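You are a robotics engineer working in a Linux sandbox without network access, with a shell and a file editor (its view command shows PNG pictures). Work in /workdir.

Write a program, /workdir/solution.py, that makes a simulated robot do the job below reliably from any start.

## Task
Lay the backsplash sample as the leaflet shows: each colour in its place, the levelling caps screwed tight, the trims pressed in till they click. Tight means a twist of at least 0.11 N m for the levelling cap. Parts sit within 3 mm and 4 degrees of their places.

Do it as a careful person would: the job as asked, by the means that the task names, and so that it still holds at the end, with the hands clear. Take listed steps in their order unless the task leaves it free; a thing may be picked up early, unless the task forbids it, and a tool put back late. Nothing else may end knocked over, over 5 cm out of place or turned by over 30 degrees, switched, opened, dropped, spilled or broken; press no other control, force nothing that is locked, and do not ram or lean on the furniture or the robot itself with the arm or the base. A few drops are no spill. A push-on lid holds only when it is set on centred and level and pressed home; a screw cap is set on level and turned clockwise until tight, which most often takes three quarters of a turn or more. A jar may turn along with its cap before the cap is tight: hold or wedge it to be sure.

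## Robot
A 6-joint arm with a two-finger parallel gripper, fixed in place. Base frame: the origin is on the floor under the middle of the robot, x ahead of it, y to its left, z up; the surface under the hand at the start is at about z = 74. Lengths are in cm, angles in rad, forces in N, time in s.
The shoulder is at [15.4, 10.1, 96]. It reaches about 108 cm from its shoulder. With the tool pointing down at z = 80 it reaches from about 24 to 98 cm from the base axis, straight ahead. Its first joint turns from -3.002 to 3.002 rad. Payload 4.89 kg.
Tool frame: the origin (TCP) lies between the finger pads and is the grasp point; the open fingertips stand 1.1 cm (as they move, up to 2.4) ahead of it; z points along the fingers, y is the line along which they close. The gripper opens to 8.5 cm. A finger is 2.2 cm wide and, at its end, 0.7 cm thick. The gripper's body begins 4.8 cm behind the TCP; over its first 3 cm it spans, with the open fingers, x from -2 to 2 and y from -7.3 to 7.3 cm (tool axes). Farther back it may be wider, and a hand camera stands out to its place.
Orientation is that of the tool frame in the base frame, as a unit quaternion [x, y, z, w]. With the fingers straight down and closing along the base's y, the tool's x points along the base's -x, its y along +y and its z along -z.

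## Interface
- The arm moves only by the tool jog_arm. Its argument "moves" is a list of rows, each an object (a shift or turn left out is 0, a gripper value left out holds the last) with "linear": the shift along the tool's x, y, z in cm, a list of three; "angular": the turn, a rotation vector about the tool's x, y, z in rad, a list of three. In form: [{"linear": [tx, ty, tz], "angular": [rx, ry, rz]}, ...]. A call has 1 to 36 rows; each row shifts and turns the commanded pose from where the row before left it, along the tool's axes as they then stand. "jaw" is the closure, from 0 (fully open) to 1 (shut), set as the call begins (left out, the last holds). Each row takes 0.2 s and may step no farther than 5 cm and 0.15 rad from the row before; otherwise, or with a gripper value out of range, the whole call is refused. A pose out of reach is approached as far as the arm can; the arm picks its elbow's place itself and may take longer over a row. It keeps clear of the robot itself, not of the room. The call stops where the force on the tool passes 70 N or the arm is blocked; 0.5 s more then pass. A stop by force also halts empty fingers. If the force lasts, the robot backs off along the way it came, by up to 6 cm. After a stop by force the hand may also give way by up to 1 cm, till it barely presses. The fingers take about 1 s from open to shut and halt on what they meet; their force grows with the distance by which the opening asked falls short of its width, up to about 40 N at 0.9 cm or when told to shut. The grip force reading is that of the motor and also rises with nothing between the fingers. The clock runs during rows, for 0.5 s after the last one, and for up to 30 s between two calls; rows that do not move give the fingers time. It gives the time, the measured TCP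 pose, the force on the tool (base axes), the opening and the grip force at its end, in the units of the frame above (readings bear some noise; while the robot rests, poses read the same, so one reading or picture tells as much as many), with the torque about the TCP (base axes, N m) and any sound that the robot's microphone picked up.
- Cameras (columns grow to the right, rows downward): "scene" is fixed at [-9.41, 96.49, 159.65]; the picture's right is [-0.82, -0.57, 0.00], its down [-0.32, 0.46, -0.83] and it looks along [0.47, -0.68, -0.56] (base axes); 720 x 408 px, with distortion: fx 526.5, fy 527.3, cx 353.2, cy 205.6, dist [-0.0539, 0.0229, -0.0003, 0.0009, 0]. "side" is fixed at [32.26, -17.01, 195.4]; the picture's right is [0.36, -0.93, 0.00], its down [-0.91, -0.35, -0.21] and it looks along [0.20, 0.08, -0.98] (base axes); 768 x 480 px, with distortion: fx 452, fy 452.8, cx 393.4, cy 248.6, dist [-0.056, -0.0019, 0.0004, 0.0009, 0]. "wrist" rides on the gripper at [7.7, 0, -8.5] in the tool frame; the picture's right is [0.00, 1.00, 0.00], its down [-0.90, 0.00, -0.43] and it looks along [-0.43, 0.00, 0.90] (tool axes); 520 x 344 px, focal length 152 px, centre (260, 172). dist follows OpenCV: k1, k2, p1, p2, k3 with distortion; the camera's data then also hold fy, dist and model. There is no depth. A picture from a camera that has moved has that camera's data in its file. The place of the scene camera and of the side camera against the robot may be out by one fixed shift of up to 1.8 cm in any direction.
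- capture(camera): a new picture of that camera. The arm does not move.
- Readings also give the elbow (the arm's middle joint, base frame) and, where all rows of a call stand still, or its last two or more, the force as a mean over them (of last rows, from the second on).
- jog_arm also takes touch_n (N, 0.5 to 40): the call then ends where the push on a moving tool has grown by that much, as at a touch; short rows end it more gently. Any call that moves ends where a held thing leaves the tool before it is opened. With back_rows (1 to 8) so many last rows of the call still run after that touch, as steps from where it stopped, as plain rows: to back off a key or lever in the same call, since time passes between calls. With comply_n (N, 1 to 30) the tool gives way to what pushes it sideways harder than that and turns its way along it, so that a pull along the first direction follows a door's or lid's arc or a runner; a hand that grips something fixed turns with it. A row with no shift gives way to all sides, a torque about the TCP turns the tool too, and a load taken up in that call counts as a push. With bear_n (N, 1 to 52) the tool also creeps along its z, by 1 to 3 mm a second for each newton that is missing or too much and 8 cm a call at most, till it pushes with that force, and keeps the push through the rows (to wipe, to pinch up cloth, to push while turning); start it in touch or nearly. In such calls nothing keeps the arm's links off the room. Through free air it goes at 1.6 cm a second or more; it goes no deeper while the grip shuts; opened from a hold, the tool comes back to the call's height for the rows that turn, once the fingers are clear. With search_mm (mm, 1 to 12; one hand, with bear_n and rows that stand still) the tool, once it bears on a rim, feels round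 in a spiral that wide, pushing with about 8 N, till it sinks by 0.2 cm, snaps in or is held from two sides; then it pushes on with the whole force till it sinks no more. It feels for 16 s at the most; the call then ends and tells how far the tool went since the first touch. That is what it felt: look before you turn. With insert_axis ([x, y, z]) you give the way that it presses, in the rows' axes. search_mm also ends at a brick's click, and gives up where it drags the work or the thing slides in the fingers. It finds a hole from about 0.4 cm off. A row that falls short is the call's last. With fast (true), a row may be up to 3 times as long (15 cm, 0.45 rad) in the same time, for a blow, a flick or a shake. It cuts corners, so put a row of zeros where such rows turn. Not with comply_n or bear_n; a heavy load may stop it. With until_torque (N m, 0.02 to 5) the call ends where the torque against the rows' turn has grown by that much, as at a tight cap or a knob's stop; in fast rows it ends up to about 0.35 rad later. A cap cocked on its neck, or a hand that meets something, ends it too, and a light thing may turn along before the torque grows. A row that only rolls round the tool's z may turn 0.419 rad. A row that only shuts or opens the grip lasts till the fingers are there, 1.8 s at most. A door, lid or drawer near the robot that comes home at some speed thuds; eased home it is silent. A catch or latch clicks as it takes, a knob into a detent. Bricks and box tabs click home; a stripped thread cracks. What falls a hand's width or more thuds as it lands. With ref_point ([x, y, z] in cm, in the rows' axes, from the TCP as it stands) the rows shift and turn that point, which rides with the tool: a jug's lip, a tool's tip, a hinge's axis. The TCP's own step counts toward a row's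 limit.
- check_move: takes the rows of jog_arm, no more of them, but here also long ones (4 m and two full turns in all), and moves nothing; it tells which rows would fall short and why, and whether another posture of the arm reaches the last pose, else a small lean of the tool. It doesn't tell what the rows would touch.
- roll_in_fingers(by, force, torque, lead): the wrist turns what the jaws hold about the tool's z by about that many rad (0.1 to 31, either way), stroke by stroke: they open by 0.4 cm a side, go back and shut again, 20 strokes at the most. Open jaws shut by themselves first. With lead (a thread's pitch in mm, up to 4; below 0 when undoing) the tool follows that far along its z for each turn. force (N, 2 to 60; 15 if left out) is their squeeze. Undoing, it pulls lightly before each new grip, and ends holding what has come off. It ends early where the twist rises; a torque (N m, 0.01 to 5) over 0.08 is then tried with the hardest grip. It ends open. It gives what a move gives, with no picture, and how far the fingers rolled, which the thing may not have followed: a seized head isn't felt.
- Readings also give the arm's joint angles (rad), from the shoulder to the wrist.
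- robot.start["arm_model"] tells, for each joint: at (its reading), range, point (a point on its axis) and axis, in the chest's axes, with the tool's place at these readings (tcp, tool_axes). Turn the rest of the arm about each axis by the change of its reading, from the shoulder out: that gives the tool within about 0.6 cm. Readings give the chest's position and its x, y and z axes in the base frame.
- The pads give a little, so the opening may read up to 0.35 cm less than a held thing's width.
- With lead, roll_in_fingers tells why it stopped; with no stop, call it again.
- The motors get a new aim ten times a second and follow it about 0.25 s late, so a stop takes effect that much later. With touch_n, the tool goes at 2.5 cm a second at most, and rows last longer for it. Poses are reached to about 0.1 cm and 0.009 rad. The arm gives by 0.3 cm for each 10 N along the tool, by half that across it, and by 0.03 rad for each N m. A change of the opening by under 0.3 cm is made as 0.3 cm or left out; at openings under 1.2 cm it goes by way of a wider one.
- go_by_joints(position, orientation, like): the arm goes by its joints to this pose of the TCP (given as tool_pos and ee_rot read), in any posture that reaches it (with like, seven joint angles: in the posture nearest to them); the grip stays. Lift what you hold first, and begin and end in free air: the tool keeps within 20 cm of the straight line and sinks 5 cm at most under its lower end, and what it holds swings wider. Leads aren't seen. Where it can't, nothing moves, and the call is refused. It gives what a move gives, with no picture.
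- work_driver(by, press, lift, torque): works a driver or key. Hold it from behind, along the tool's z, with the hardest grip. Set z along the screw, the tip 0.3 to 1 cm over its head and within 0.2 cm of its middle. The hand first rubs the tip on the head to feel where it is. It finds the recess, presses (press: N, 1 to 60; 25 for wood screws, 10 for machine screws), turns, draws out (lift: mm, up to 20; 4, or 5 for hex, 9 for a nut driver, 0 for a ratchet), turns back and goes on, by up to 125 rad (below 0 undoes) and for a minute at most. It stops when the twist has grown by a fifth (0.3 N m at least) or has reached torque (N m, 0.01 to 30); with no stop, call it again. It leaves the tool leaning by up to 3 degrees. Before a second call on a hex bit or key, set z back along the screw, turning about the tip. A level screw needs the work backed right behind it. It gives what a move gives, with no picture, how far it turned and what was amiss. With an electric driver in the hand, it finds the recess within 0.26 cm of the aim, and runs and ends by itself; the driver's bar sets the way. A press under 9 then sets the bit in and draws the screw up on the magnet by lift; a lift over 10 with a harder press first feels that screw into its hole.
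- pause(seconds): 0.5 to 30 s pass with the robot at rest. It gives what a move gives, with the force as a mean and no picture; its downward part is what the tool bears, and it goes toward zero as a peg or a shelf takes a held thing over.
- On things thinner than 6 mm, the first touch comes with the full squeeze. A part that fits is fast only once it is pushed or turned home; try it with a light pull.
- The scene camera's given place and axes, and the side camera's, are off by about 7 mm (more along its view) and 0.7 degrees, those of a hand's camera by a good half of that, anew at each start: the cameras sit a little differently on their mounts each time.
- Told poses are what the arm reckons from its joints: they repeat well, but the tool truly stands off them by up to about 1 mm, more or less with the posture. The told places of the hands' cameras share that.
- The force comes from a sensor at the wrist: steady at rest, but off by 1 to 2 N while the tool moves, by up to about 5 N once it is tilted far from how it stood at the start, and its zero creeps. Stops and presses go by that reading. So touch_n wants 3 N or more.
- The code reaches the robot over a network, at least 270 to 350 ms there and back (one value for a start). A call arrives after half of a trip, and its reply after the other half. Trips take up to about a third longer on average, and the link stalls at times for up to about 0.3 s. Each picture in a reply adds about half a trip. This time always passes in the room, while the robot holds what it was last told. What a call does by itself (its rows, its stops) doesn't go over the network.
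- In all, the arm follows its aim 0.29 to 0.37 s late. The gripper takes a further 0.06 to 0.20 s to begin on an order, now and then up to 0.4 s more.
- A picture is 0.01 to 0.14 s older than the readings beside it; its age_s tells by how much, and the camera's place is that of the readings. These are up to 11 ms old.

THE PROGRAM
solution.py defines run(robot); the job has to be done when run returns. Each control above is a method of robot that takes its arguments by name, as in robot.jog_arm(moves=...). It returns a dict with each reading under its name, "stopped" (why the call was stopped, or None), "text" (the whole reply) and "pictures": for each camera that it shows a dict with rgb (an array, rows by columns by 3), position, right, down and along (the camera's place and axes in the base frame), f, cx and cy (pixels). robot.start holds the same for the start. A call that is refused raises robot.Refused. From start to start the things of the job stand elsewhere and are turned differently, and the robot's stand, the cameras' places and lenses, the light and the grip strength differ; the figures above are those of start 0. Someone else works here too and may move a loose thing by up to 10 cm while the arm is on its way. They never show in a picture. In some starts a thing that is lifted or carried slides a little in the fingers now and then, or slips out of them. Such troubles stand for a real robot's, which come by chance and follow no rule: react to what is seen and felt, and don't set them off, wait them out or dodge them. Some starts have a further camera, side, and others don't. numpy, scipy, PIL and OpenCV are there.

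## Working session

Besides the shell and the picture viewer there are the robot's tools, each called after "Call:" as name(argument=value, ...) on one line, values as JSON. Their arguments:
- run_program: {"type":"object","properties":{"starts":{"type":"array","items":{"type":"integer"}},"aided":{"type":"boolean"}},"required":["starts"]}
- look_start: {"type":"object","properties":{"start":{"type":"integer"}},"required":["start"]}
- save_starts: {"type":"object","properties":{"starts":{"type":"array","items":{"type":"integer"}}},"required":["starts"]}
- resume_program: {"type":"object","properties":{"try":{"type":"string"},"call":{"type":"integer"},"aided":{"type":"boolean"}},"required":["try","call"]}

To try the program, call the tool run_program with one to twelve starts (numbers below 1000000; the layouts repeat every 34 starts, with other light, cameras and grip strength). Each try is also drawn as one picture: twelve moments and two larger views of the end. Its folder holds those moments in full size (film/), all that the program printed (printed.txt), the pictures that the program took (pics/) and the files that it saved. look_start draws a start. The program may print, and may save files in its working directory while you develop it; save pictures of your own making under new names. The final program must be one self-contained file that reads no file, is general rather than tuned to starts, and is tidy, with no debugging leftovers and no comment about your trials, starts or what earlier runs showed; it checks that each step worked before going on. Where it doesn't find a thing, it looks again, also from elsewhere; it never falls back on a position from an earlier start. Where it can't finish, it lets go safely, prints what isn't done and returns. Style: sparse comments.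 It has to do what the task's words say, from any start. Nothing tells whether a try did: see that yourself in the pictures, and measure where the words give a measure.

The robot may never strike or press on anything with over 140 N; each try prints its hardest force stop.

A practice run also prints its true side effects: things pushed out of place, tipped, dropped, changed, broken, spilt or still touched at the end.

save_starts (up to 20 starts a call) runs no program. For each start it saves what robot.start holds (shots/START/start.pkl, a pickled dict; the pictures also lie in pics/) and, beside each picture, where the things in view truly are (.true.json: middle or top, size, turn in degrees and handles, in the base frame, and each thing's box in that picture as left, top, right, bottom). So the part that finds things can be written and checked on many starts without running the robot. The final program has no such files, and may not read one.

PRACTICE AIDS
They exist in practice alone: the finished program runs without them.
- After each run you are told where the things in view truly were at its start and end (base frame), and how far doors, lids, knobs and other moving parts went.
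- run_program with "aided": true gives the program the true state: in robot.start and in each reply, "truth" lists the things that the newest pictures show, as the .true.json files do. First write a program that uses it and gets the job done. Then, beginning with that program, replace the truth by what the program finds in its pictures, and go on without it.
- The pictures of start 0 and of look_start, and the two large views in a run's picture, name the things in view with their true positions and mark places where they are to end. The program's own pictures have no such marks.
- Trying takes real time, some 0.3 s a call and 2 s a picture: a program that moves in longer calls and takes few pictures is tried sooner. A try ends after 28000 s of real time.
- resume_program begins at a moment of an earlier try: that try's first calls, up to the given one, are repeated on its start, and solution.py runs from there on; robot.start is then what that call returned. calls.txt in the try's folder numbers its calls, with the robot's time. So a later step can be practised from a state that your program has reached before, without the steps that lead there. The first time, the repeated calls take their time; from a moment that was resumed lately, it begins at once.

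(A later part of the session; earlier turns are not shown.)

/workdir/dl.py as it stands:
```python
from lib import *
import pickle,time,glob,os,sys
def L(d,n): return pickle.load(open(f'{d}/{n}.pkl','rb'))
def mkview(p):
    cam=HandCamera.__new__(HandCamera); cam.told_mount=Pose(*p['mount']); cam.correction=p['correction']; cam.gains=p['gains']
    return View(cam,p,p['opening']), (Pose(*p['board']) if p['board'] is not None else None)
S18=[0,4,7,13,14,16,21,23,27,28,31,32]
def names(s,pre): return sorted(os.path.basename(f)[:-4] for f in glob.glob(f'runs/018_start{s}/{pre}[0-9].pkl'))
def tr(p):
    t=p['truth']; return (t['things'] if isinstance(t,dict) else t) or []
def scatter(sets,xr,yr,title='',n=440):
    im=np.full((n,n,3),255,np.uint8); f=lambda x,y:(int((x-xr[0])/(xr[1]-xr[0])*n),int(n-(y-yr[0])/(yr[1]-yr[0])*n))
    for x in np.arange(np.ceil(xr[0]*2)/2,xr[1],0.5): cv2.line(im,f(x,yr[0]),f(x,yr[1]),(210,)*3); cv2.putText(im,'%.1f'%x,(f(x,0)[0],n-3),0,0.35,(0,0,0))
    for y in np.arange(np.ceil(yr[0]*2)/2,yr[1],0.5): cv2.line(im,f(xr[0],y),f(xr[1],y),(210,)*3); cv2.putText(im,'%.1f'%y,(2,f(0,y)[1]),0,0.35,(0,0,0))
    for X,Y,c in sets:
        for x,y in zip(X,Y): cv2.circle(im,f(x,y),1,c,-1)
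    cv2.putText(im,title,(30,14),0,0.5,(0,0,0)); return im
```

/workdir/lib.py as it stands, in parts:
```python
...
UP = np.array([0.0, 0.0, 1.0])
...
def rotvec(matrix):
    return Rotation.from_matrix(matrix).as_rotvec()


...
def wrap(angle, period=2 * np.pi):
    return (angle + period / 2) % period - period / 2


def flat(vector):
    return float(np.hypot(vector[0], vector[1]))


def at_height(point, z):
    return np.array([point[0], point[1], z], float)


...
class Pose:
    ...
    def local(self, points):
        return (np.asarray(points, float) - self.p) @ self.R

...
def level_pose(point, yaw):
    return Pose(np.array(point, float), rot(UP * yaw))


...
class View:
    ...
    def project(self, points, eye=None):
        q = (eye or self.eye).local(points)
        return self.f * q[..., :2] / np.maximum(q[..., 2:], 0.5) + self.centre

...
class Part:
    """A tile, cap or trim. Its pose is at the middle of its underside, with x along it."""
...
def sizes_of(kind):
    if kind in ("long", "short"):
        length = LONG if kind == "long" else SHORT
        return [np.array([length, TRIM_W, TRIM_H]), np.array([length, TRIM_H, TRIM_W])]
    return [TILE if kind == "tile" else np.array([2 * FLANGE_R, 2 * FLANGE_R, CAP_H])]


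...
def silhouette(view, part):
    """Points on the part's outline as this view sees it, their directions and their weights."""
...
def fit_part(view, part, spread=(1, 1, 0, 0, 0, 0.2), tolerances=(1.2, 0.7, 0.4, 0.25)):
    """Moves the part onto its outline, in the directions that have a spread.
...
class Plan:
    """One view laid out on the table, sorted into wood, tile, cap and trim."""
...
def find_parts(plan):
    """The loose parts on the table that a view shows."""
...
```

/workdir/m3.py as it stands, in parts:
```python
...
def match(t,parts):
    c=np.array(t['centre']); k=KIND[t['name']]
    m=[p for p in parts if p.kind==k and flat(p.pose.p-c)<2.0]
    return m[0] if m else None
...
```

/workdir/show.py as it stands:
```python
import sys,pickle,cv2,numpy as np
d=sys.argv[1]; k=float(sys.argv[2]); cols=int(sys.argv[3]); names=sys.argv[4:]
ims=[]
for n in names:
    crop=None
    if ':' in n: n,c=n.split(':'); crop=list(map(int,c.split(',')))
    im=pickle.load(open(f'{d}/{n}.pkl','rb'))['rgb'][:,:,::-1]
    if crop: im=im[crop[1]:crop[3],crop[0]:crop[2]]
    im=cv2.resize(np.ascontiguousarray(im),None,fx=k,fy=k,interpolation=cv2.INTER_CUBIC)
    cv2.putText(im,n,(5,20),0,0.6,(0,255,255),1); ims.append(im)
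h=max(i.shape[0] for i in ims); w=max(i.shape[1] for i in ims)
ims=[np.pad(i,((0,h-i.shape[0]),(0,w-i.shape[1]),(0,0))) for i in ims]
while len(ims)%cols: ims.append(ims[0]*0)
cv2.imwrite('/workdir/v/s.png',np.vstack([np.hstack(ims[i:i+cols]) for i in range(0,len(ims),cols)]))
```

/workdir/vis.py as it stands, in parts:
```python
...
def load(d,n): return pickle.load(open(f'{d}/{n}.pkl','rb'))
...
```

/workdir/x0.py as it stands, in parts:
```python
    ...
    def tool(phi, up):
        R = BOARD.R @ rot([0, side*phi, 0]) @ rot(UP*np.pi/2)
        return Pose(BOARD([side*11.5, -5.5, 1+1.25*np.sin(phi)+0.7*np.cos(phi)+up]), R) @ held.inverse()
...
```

```bash
cd /workdir
cat > h1.py <<'E'
from dl import *
import collections
R=collections.defaultdict(list)
for d in sorted(glob.glob('runs/020_start*')+glob.glob('runs/019_start*')):
    for f in sorted(glob.glob(d+'/p*.pkl'),key=lambda f:int(f.split('/p')[-1][:-4])):
        p=pickle.load(open(f,'rb'))
        if p['who'][:2]!=['measure_hold','bring'] or not p.get('truth'): continue
        v,B=mkview(p); k,c,s,hp,hR=p['held']; g=Part(k,s,v.tool@Pose(hp,hR),c)
        T=[t for t in tr(p) if k in t['name']]
        if not T: continue
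        t=min(T,key=lambda t:np.linalg.norm(t['centre']-g.pose.p)); e=g.pose.local(t['centre'])-UP*s[2]/2
        fit,a,n=fit_part(v,g,(0.5,0.1,0.3,0,0.04,0.01)); q=g.pose.local(fit.pose.p); r=rotvec(g.pose.R.T@fit.pose.R)
        sg=np.sign(hR[0,0]); e[:2]*=sg; q[:2]*=sg
        if abs(e[2])>0.14 or abs(e[0])>0.25 or abs(e[1])>0.25 or a<0.6: print(d[5:],f.split('/')[-1],k,c,'true',np.round(e,2),'fit',np.round(q,2),np.round(r,3),round(a,2),n)
        else: R[k+c].append(np.r_[e,q-e,r[1]*sg])
for k,x in R.items(): x=np.array(x); print(k,len(x),'true-prior',x.mean(0)[:3].round(2),x.std(0)[:3].round(2),'fit-true',x.mean(0)[3:].round(3),x.std(0)[3:].round(3))
E
python h1.py
```

```text
019_start1 p51.pkl long  true [-0.1  -0.08  0.2 ] fit [-0.01  0.05 -0.03] [ 0.    -0.012  0.006] 0.64 0
020_start11 p47.pkl cap  true [-0.11  0.1   0.31] fit [-0.15  0.01  0.1 ] [-0.    -0.003  0.   ] 0.89 2
020_start11 p57.pkl short  true [ 0.03 -0.02 -0.01] fit [-0.12  0.01 -0.07] [ 0.    -0.001  0.001] 0.51 1
020_start11 p60.pkl short  true [0.13 0.01 0.05] fit [-0.    0.02  0.05] [-0.     0.009 -0.002] 0.58 1
020_start11 p63.pkl short  true [0.13 0.03 0.05] fit [-0.07  0.02  0.01] [-0.    -0.002 -0.001] 0.59 1
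020_start13 p28.pkl tile teal true [-0.09  0.07 -0.23] fit [-0.16  0.04 -0.31] [ 0.    -0.005 -0.002] 0.93 2
020_start16 p52.pkl long  true [ 0.02 -0.09  0.05] fit [-0.03 -0.02  0.21] [ 0.     0.043 -0.001] 0.56 0
020_start16 p56.pkl short  true [ 0.33 -0.01  0.03] fit [ 0.05  0.01 -0.01] [-0.     0.002 -0.002] 0.77 1
020_start18 p77.pkl long  true [ 0.06 -0.24  0.21] fit [-0.01  0.12 -0.09] [0.    0.015 0.004] 0.63 0
020_start2 p50.pkl long  true [-0.22  0.02  0.17] fit [-0.03 -0.1  -0.36] [ 0.    -0.025 -0.001] 0.76 0
020_start2 p53.pkl long  true [ 0.58 -0.18  0.37] fit [-0.04  0.15  0.11] [ 0.   -0.02  0.01] 0.65 0
020_start4 p18.pkl tile white true [ 0.   -0.04 -0.37] fit [-0.01 -0.03 -0.35] [-0.    -0.005 -0.   ] 0.9 2
020_start4 p47.pkl cap  true [-0.03  0.01  0.27] fit [-0.12 -0.05  0.05] [-0.    -0.003  0.   ] 0.77 2
020_start4 p56.pkl long  true [-0.04 -0.23  0.14] fit [-0.   -0.01 -0.07] [0.    0.007 0.005] 0.42 0
020_start7 p20.pkl tile teal true [-5.24 -0.22  0.04] fit [ 0.55 -0.05 -0.11] [ 0.    -0.     0.003] 0.29 1
tileamber 39 true-prior [0.02 0.01 0.04] [0.08 0.05 0.05] fit-true [-0.138  0.013 -0.104 -0.007] [0.075 0.05  0.054 0.011]
tilewhite 39 true-prior [0.05 0.   0.04] [0.07 0.05 0.04] fit-true [-0.094  0.019 -0.073 -0.002] [0.079 0.047 0.055 0.009]
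tileteal 36 true-prior [ 0.02 -0.01  0.03] [0.06 0.05 0.07] fit-true [-0.219  0.026 -0.182 -0.009] [0.134 0.048 0.074 0.011]
cap 30 true-prior [0.04 0.01 0.03] [0.07 0.05 0.06] fit-true [-0.076  0.012 -0.098  0.002] [0.07  0.041 0.057 0.002]
short 12 true-prior [ 0.07 -0.03  0.03] [0.1  0.04 0.04] fit-true [-0.216  0.045 -0.025 -0.008] [0.037 0.037 0.088 0.012]
long 8 true-prior [-0.01 -0.03 -0.02] [0.08 0.08 0.04] fit-true [ 0.016  0.073  0.042 -0.015] [0.082 0.091 0.129 0.024]
```

```bash
cd /workdir && for x in 18:p77 4:p56 2:p50; do s=${x%:*}; n=${x#*:}; grep -B7 -A5 "PIC $n " runs/020_start$s/log.txt | cut -c1-150; echo; done; python - <<'E'
from dl import *
for s,n in ((18,'p77'),(4,'p56'),(2,'p50')):
    p=L(f'runs/020_start{s}',n); print([t for t in tr(p) if 'long' in t['name']], p['age_s'] if 'age_s' in p else None)
E
mkdir -p tmpd; cp runs/020_start18/p77.pkl tmpd/a.pkl; cp runs/020_start4/p56.pkl tmpd/b.pkl; python show.py tmpd 2.5 2 a:130,0,390,344 b:130,0,390,344
```

```text
  c419 PIC p76 look_at<inspect
  c420 t1266 grip<pick p [85.51, 10.64, 86.03] y-0.044 F [-1.1, 0.0, 0.1] T [-0.01, -0.15, -0.02] op 3.40/0  
  c421 t1271 go<pick p [82.09, 10.73, 81.23] y1.528 F [-0.7, 0.2, 0.9] T [-0.07, -0.08, -0.01] op 3.40/0  
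  c422 t1274 touch<pick p [82.13, 10.73, 78.0] y1.528 F [0.2, -0.2, 0.8] T [0.01, 0.05, -0.02] op 3.40/0  
  c423 t1276 grip<pick p [82.12, 10.72, 78.15] y1.528 F [-1.7, 0.1, 3.4] T [-0.03, -0.05, -0.02] op 1.52/30  
  c424 t1278 rise<pick p [82.06, 10.73, 80.99] y1.528 F [-0.5, -0.4, -2.5] T [0.01, -0.06, -0.04] op 1.52/30  
  c425 t1281 go<bring p [71.43, 25.01, 81.72] y1.568 F [-0.1, -0.1, -1.4] T [0.0, -0.01, -0.01] op 1.52/30  
  c426 PIC p77 measure_hold<bring
hold long  [-0.01, 0.12, -0.01] [0.0, 0.003, 0.004] 0.59 0
  c427 t1284 touch<insert_trim p [71.52, 25.02, 80.82] y1.568 F [-0.5, 0.4, -1.0] T [-0.04, -0.09, -0.02] op 1.52/29 stopped in row 6: the force on th
  c428 t1285 touch<sink p [71.54, 25.03, 80.8] y1.568 F [-0.4, 0.3, -0.2] T [0.01, -0.07, -0.04] op 1.52/30 stopped in row 4: the force on the tool ch
insert 0 0 1.13 [-5.0, -2.0, 0.0] [0.1, -0.1, 0.8]
  c429 t1287 rise<insert_trim p [71.53, 25.04, 81.15] y1.568 F [-0.1, 0.0, -1.4] T [-0.03, 0.0, -0.03] op 1.52/30  

  c390 PIC p55 look_at<inspect
  c391 t1205 grip<pick p [91.08, 22.46, 85.89] y0.078 F [0.0, 0.5, 0.9] T [-0.07, -0.03, -0.01] op 3.45/0  
  c392 t1210 go<pick p [87.75, 22.19, 81.12] y1.651 F [-0.1, 0.1, 1.2] T [-0.01, -0.03, 0.0] op 3.45/0  
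  c393 t1213 touch<pick p [87.74, 22.19, 78.07] y1.651 F [0.1, -0.2, 1.4] T [0.02, 0.0, -0.01] op 3.45/0  
  c394 t1215 grip<pick p [87.76, 22.19, 78.16] y1.651 F [-0.5, 0.3, 3.4] T [-0.04, 0.0, 0.01] op 1.47/38  
  c395 t1216 rise<pick p [87.72, 22.19, 81.1] y1.651 F [0.0, -0.1, -2.0] T [0.0, -0.03, -0.03] op 1.47/38  
  c396 t1219 go<bring p [81.37, 19.85, 81.77] y1.568 F [-0.2, 0.2, -1.6] T [-0.03, -0.03, -0.02] op 1.47/38  
  c397 PIC p56 measure_hold<bring
hold long  [0.0, -0.01, -0.01] [0.0, 0.002, 0.005] 0.41 0
  c398 t1221 touch<insert_trim p [81.49, 19.86, 80.92] y1.568 F [0.2, -0.1, -0.9] T [0.02, -0.01, -0.01] op 1.47/38 stopped in row 5: the force on the
  c399 t1223 touch<sink p [81.51, 19.87, 80.92] y1.568 F [0.2, -0.2, -0.9] T [0.04, -0.01, -0.01] op 1.47/38 stopped in row 4: the force on the tool c
insert 0 0 1.24 [-2.0, -0.0, 0.0] [0.0, -0.1, 0.0]
  c400 t1224 rise<insert_trim p [81.49, 19.87, 81.26] y1.568 F [0.1, 0.3, -1.6] T [-0.04, -0.01, -0.01] op 1.47/38  

  c357 PIC p49 look_at<inspect
  c358 t1187 grip<pick p [55.92, 58.82, 88.89] y0.911 F [1.7, -0.3, -1.1] T [0.03, 0.22, -0.01] op 3.44/0  
  c359 t1192 go<pick p [55.8, 58.99, 81.21] y-0.656 F [1.2, -0.7, -1.3] T [0.07, 0.14, 0.02] op 3.44/0  
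  c360 t1195 touch<pick p [55.77, 58.99, 77.97] y-0.664 F [1.0, -1.3, -1.0] T [0.16, 0.14, 0.01] op 3.44/0  
  c361 t1197 grip<pick p [55.76, 58.98, 78.0] y-0.664 F [0.6, -1.4, -0.8] T [0.08, 0.18, 0.02] op 1.41/41  
  c362 t1199 rise<pick p [55.75, 58.96, 80.91] y-0.664 F [1.0, -0.3, -3.7] T [0.03, 0.13, -0.01] op 1.41/41  
  c363 t1202 go<bring p [50.56, 50.51, 81.56] y-0.784 F [1.0, -1.0, -2.9] T [0.11, 0.13, 0.01] op 1.41/41  
  c364 PIC p50 measure_hold<bring
hold long  [-0.0, -0.01, 0.0] [0.0, 0.004, -0.001] 0.53 0
  c365 t1204 touch<insert_trim p [50.57, 50.49, 80.22] y-0.784 F [1.3, -1.1, -3.3] T [0.13, 0.18, 0.0] op 1.41/40  
  c366 t1207 touch<sink p [50.56, 50.51, 79.77] y-0.784 F [0.9, -0.3, -1.6] T [-0.13, -0.06, 0.02] op 1.41/41 stopped in row 9: the force on the tool 
insert 0 0 0.25 [20.8, -0.8, 0.0] [-0.4, 0.8, 1.7]
  c367 t1209 rise<insert_trim p [50.57, 50.5, 80.12] y-0.784 F [1.2, -1.0, -3.5] T [0.12, 0.16, 0.0] op 1.41/42  

[{'name': 'long trim', 'centre': [71.2, 24.9, 79.0], 'size': [34.0, 1.4, 2.5], 'yaw': -90.0, 'tilt': 19, 'foot_top_z': [77.5, 80.4]}] 0.032
[{'name': 'long trim', 'centre': [81.2, 19.9, 79.0], 'size': [34.0, 1.4, 2.5], 'yaw': -90.0, 'tilt': 16, 'foot_top_z': [77.5, 80.4]}] 0.119
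[{'name': 'long trim', 'centre': [50.7, 50.3, 78.9], 'size': [34.0, 1.4, 2.5], 'yaw': -45.0, 'tilt': 3, 'foot_top_z': [77.5, 80.2]}] 0.037
```

View /workdir/v/s.png

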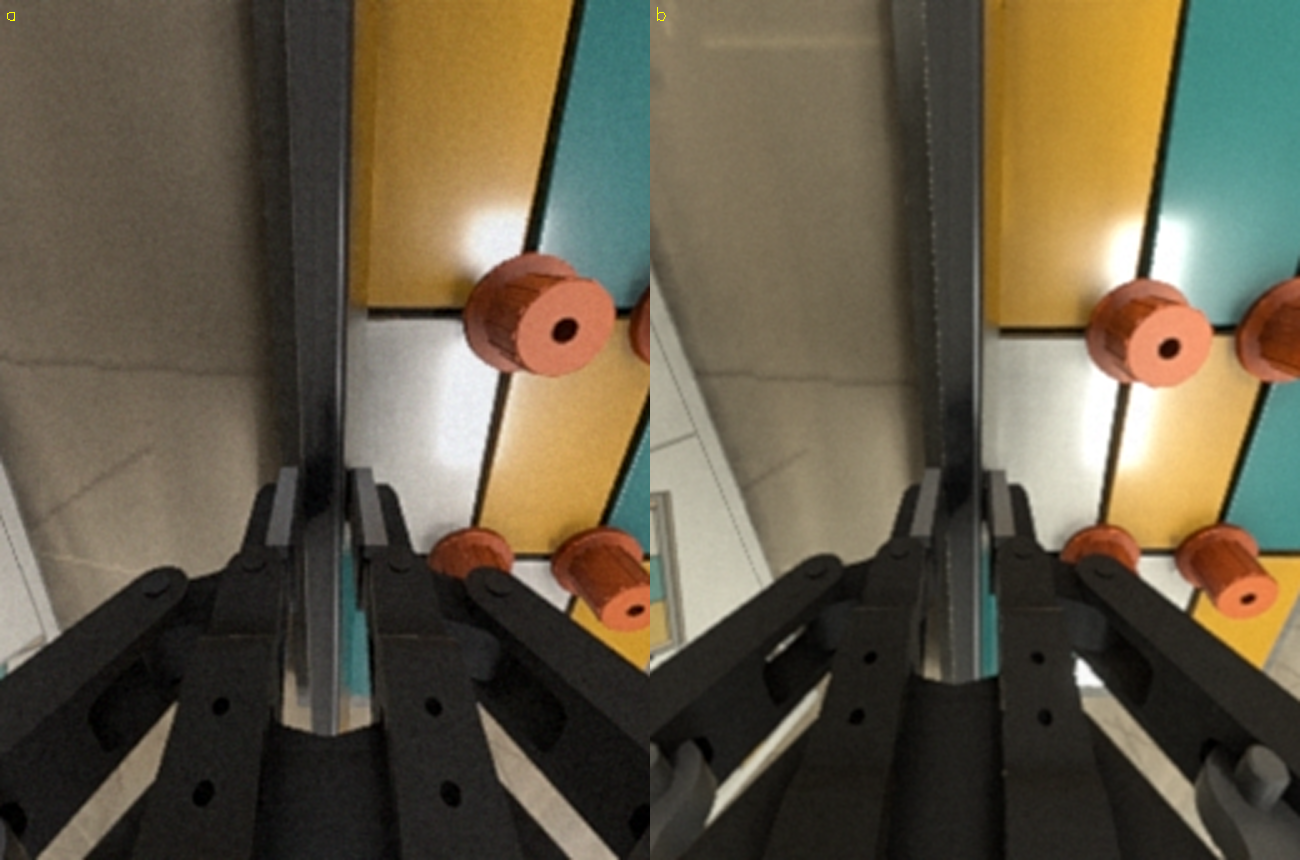

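```bash
cd /workdir && cat > h2.py <<'E'
from dl import *
import re,collections
R=collections.defaultdict(list)
for d in sorted(glob.glob('runs/020_start*')+glob.glob('runs/019_start*')):
    last=None
    for l in open(d+'/log.txt'):
        if 'PIC' in l and 'inspect' in l: last=l.split()[2]
        m=re.match(r'\s+(c\d+) t\d+ grip<pick p \[(.*?)\] y(\S+) F \[(.*?)\].*op (\S+)/(\d+)',l)
        if m and int(m[6])>15:
            P=np.array(eval(m[2])); y=float(m[3]); p=L(d,last)
            T=tr(p)
            if not T: continue
            t=min(T,key=lambda t:flat(np.array(t['centre'])-P)); e=level_pose(P,y).local(t['centre'])
            k=t['name']
            if 'trim' in k: R[k].append('%s:%s y%.2f a%.0f op%s/%s'%(d.split('start')[1],m[1],e[1],np.degrees(wrap(np.radians(t['yaw'])-y,np.pi)),m[5],m[6]))
            else: R[k].append([e[1],float(m[5])])
for k,v in R.items():
    if 'trim' in k: print(k,' | '.join(v))
    else: v=np.array(v); print(k,np.percentile(v,[0,10,50,90,100],axis=0).T.round(2))
E
python h2.py
```

```text
backsplash tile [[-0.12 -0.04  0.04  0.13  5.99]
 [ 0.    4.99  5.    5.01  5.02]]
levelling cap [[-0.13 -0.04  0.04  0.15  0.22]
 [ 2.4   2.41  2.46  2.49  2.49]]
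long trim 1:c361 y0.58 a0 op1.47/42 | 14:c385 y0.14 a-0 op1.41/29 | 11:c392 y-0.03 a-0 op1.40/42 | 16:c380 y0.22 a0 op1.40/40 | 18:c423 y0.72 a0 op1.52/30 | 2:c361 y-0.27 a0 op1.41/41 | 2:c401 y0.77 a-0 op1.63/40 | 33:c441 y-0.17 a0 op1.39/38 | 33:c500 y0.72 a-0 op1.53/38 | 33:c559 y0.69 a0 op1.53/38 | 33:c616 y0.17 a0 op1.43/38 | 33:c677 y0.01 a-0 op1.39/38 | 4:c394 y0.66 a0 op1.47/38 | 4:c455 y-0.02 a0 op1.41/38
short trim 1:c385 y0.03 a-90 op2.49/42 | 1:c400 y0.10 a-89 op1.41/42 | 1:c422 y0.22 a-89 op2.49/42 | 1:c437 y0.03 a-90 op1.41/42 | 1:c478 y0.10 a-51 op2.52/42 | 1:c493 y0.06 a-90 op1.41/42 | 14:c409 y0.02 a89 op1.41/30 | 14:c434 y-0.06 a90 op1.41/29 | 11:c416 y0.07 a-90 op2.48/42 | 11:c431 y0.08 a-89 op1.40/42 | 11:c456 y0.06 a-89 op2.52/41 | 11:c471 y-0.07 a90 op1.40/42 | 11:c509 y0.04 a76 op2.48/42 | 11:c524 y0.16 a-90 op1.40/42 | 16:c416 y0.15 a90 op1.40/40 | 16:c471 y-0.00 a-89 op1.40/39 | 16:c528 y-0.02 a-89 op1.40/40 | 16:c583 y-0.04 a-90 op1.40/40 | 16:c638 y-0.03 a-89 op1.40/40 | 18:c456 y-0.08 a-90 op2.48/30 | 18:c471 y-0.01 a-90 op1.40/30 | 18:c496 y-0.00 a90 op2.48/30 | 18:c511 y0.04 a90 op1.40/30 | 4:c479 y0.03 a-90 op2.49/38 | 4:c502 y-0.10 a-89 op2.49/38 | 4:c517 y0.04 a90 op1.41/38 | 4:c556 y-4.26 a90 op1.41/38
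```

```bash
cd /workdir && cat > h3.py <<'E'
from dl import *
ims=[]
for d,n in (('020_start18','p76'),('020_start4','p55'),('020_start2','p49')):
    p=L('runs/'+d,n); v,B=mkview(p); k=2.6
    im=cv2.resize(np.ascontiguousarray(p['rgb'][:,:,::-1]),None,fx=k,fy=k,interpolation=cv2.INTER_CUBIC)
    im=np.clip(255*(im/255.)**0.7,0,255).astype(np.uint8)
    t=[t for t in tr(p) if 'long' in t['name']][0]
    T=Part('long',sizes_of('long')[0],level_pose(at_height(t['centre'],74),np.radians(t['yaw'])))
    for part,c in [(T,(0,255,0))]+[(q,(0,0,255)) for q in find_parts(Plan(v,B)) if q.kind=='long']:
        pts,_,_=silhouette(v,part)
        for q in v.project(part.pose(pts))[::3]*k+(k-1)/2: cv2.circle(im,tuple(q.round().astype(int)),1,c,-1)
        print(part.size,T.pose.local(part.pose.p).round(2),T.pose.local(v.eye.p).round(1))
    cy=int(v.project(T.pose.p)[1]*k); ims.append(im[max(0,cy-150):max(0,cy-150)+300])
cv2.imwrite('v/s.png',np.vstack(ims))
E
python h3.py
```

```text
[34.   1.4  2.5] [0. 0. 0.] [-0.1 -3.  20. ]
[34.   1.4  2.5] [-0.05  0.65 -0.04] [-0.1 -3.  20. ]
[34.   1.4  2.5] [0. 0. 0.] [-0.4 -3.8 21.1]
[34.   1.4  2.5] [ 0.06  0.66 -0.03] [-0.4 -3.8 21.1]
[34.   1.4  2.5] [0. 0. 0.] [ 0.  -7.1 23.5]
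[34.   1.4  2.5] [-0.25  0.29 -0.08] [ 0.  -7.1 23.5]
```

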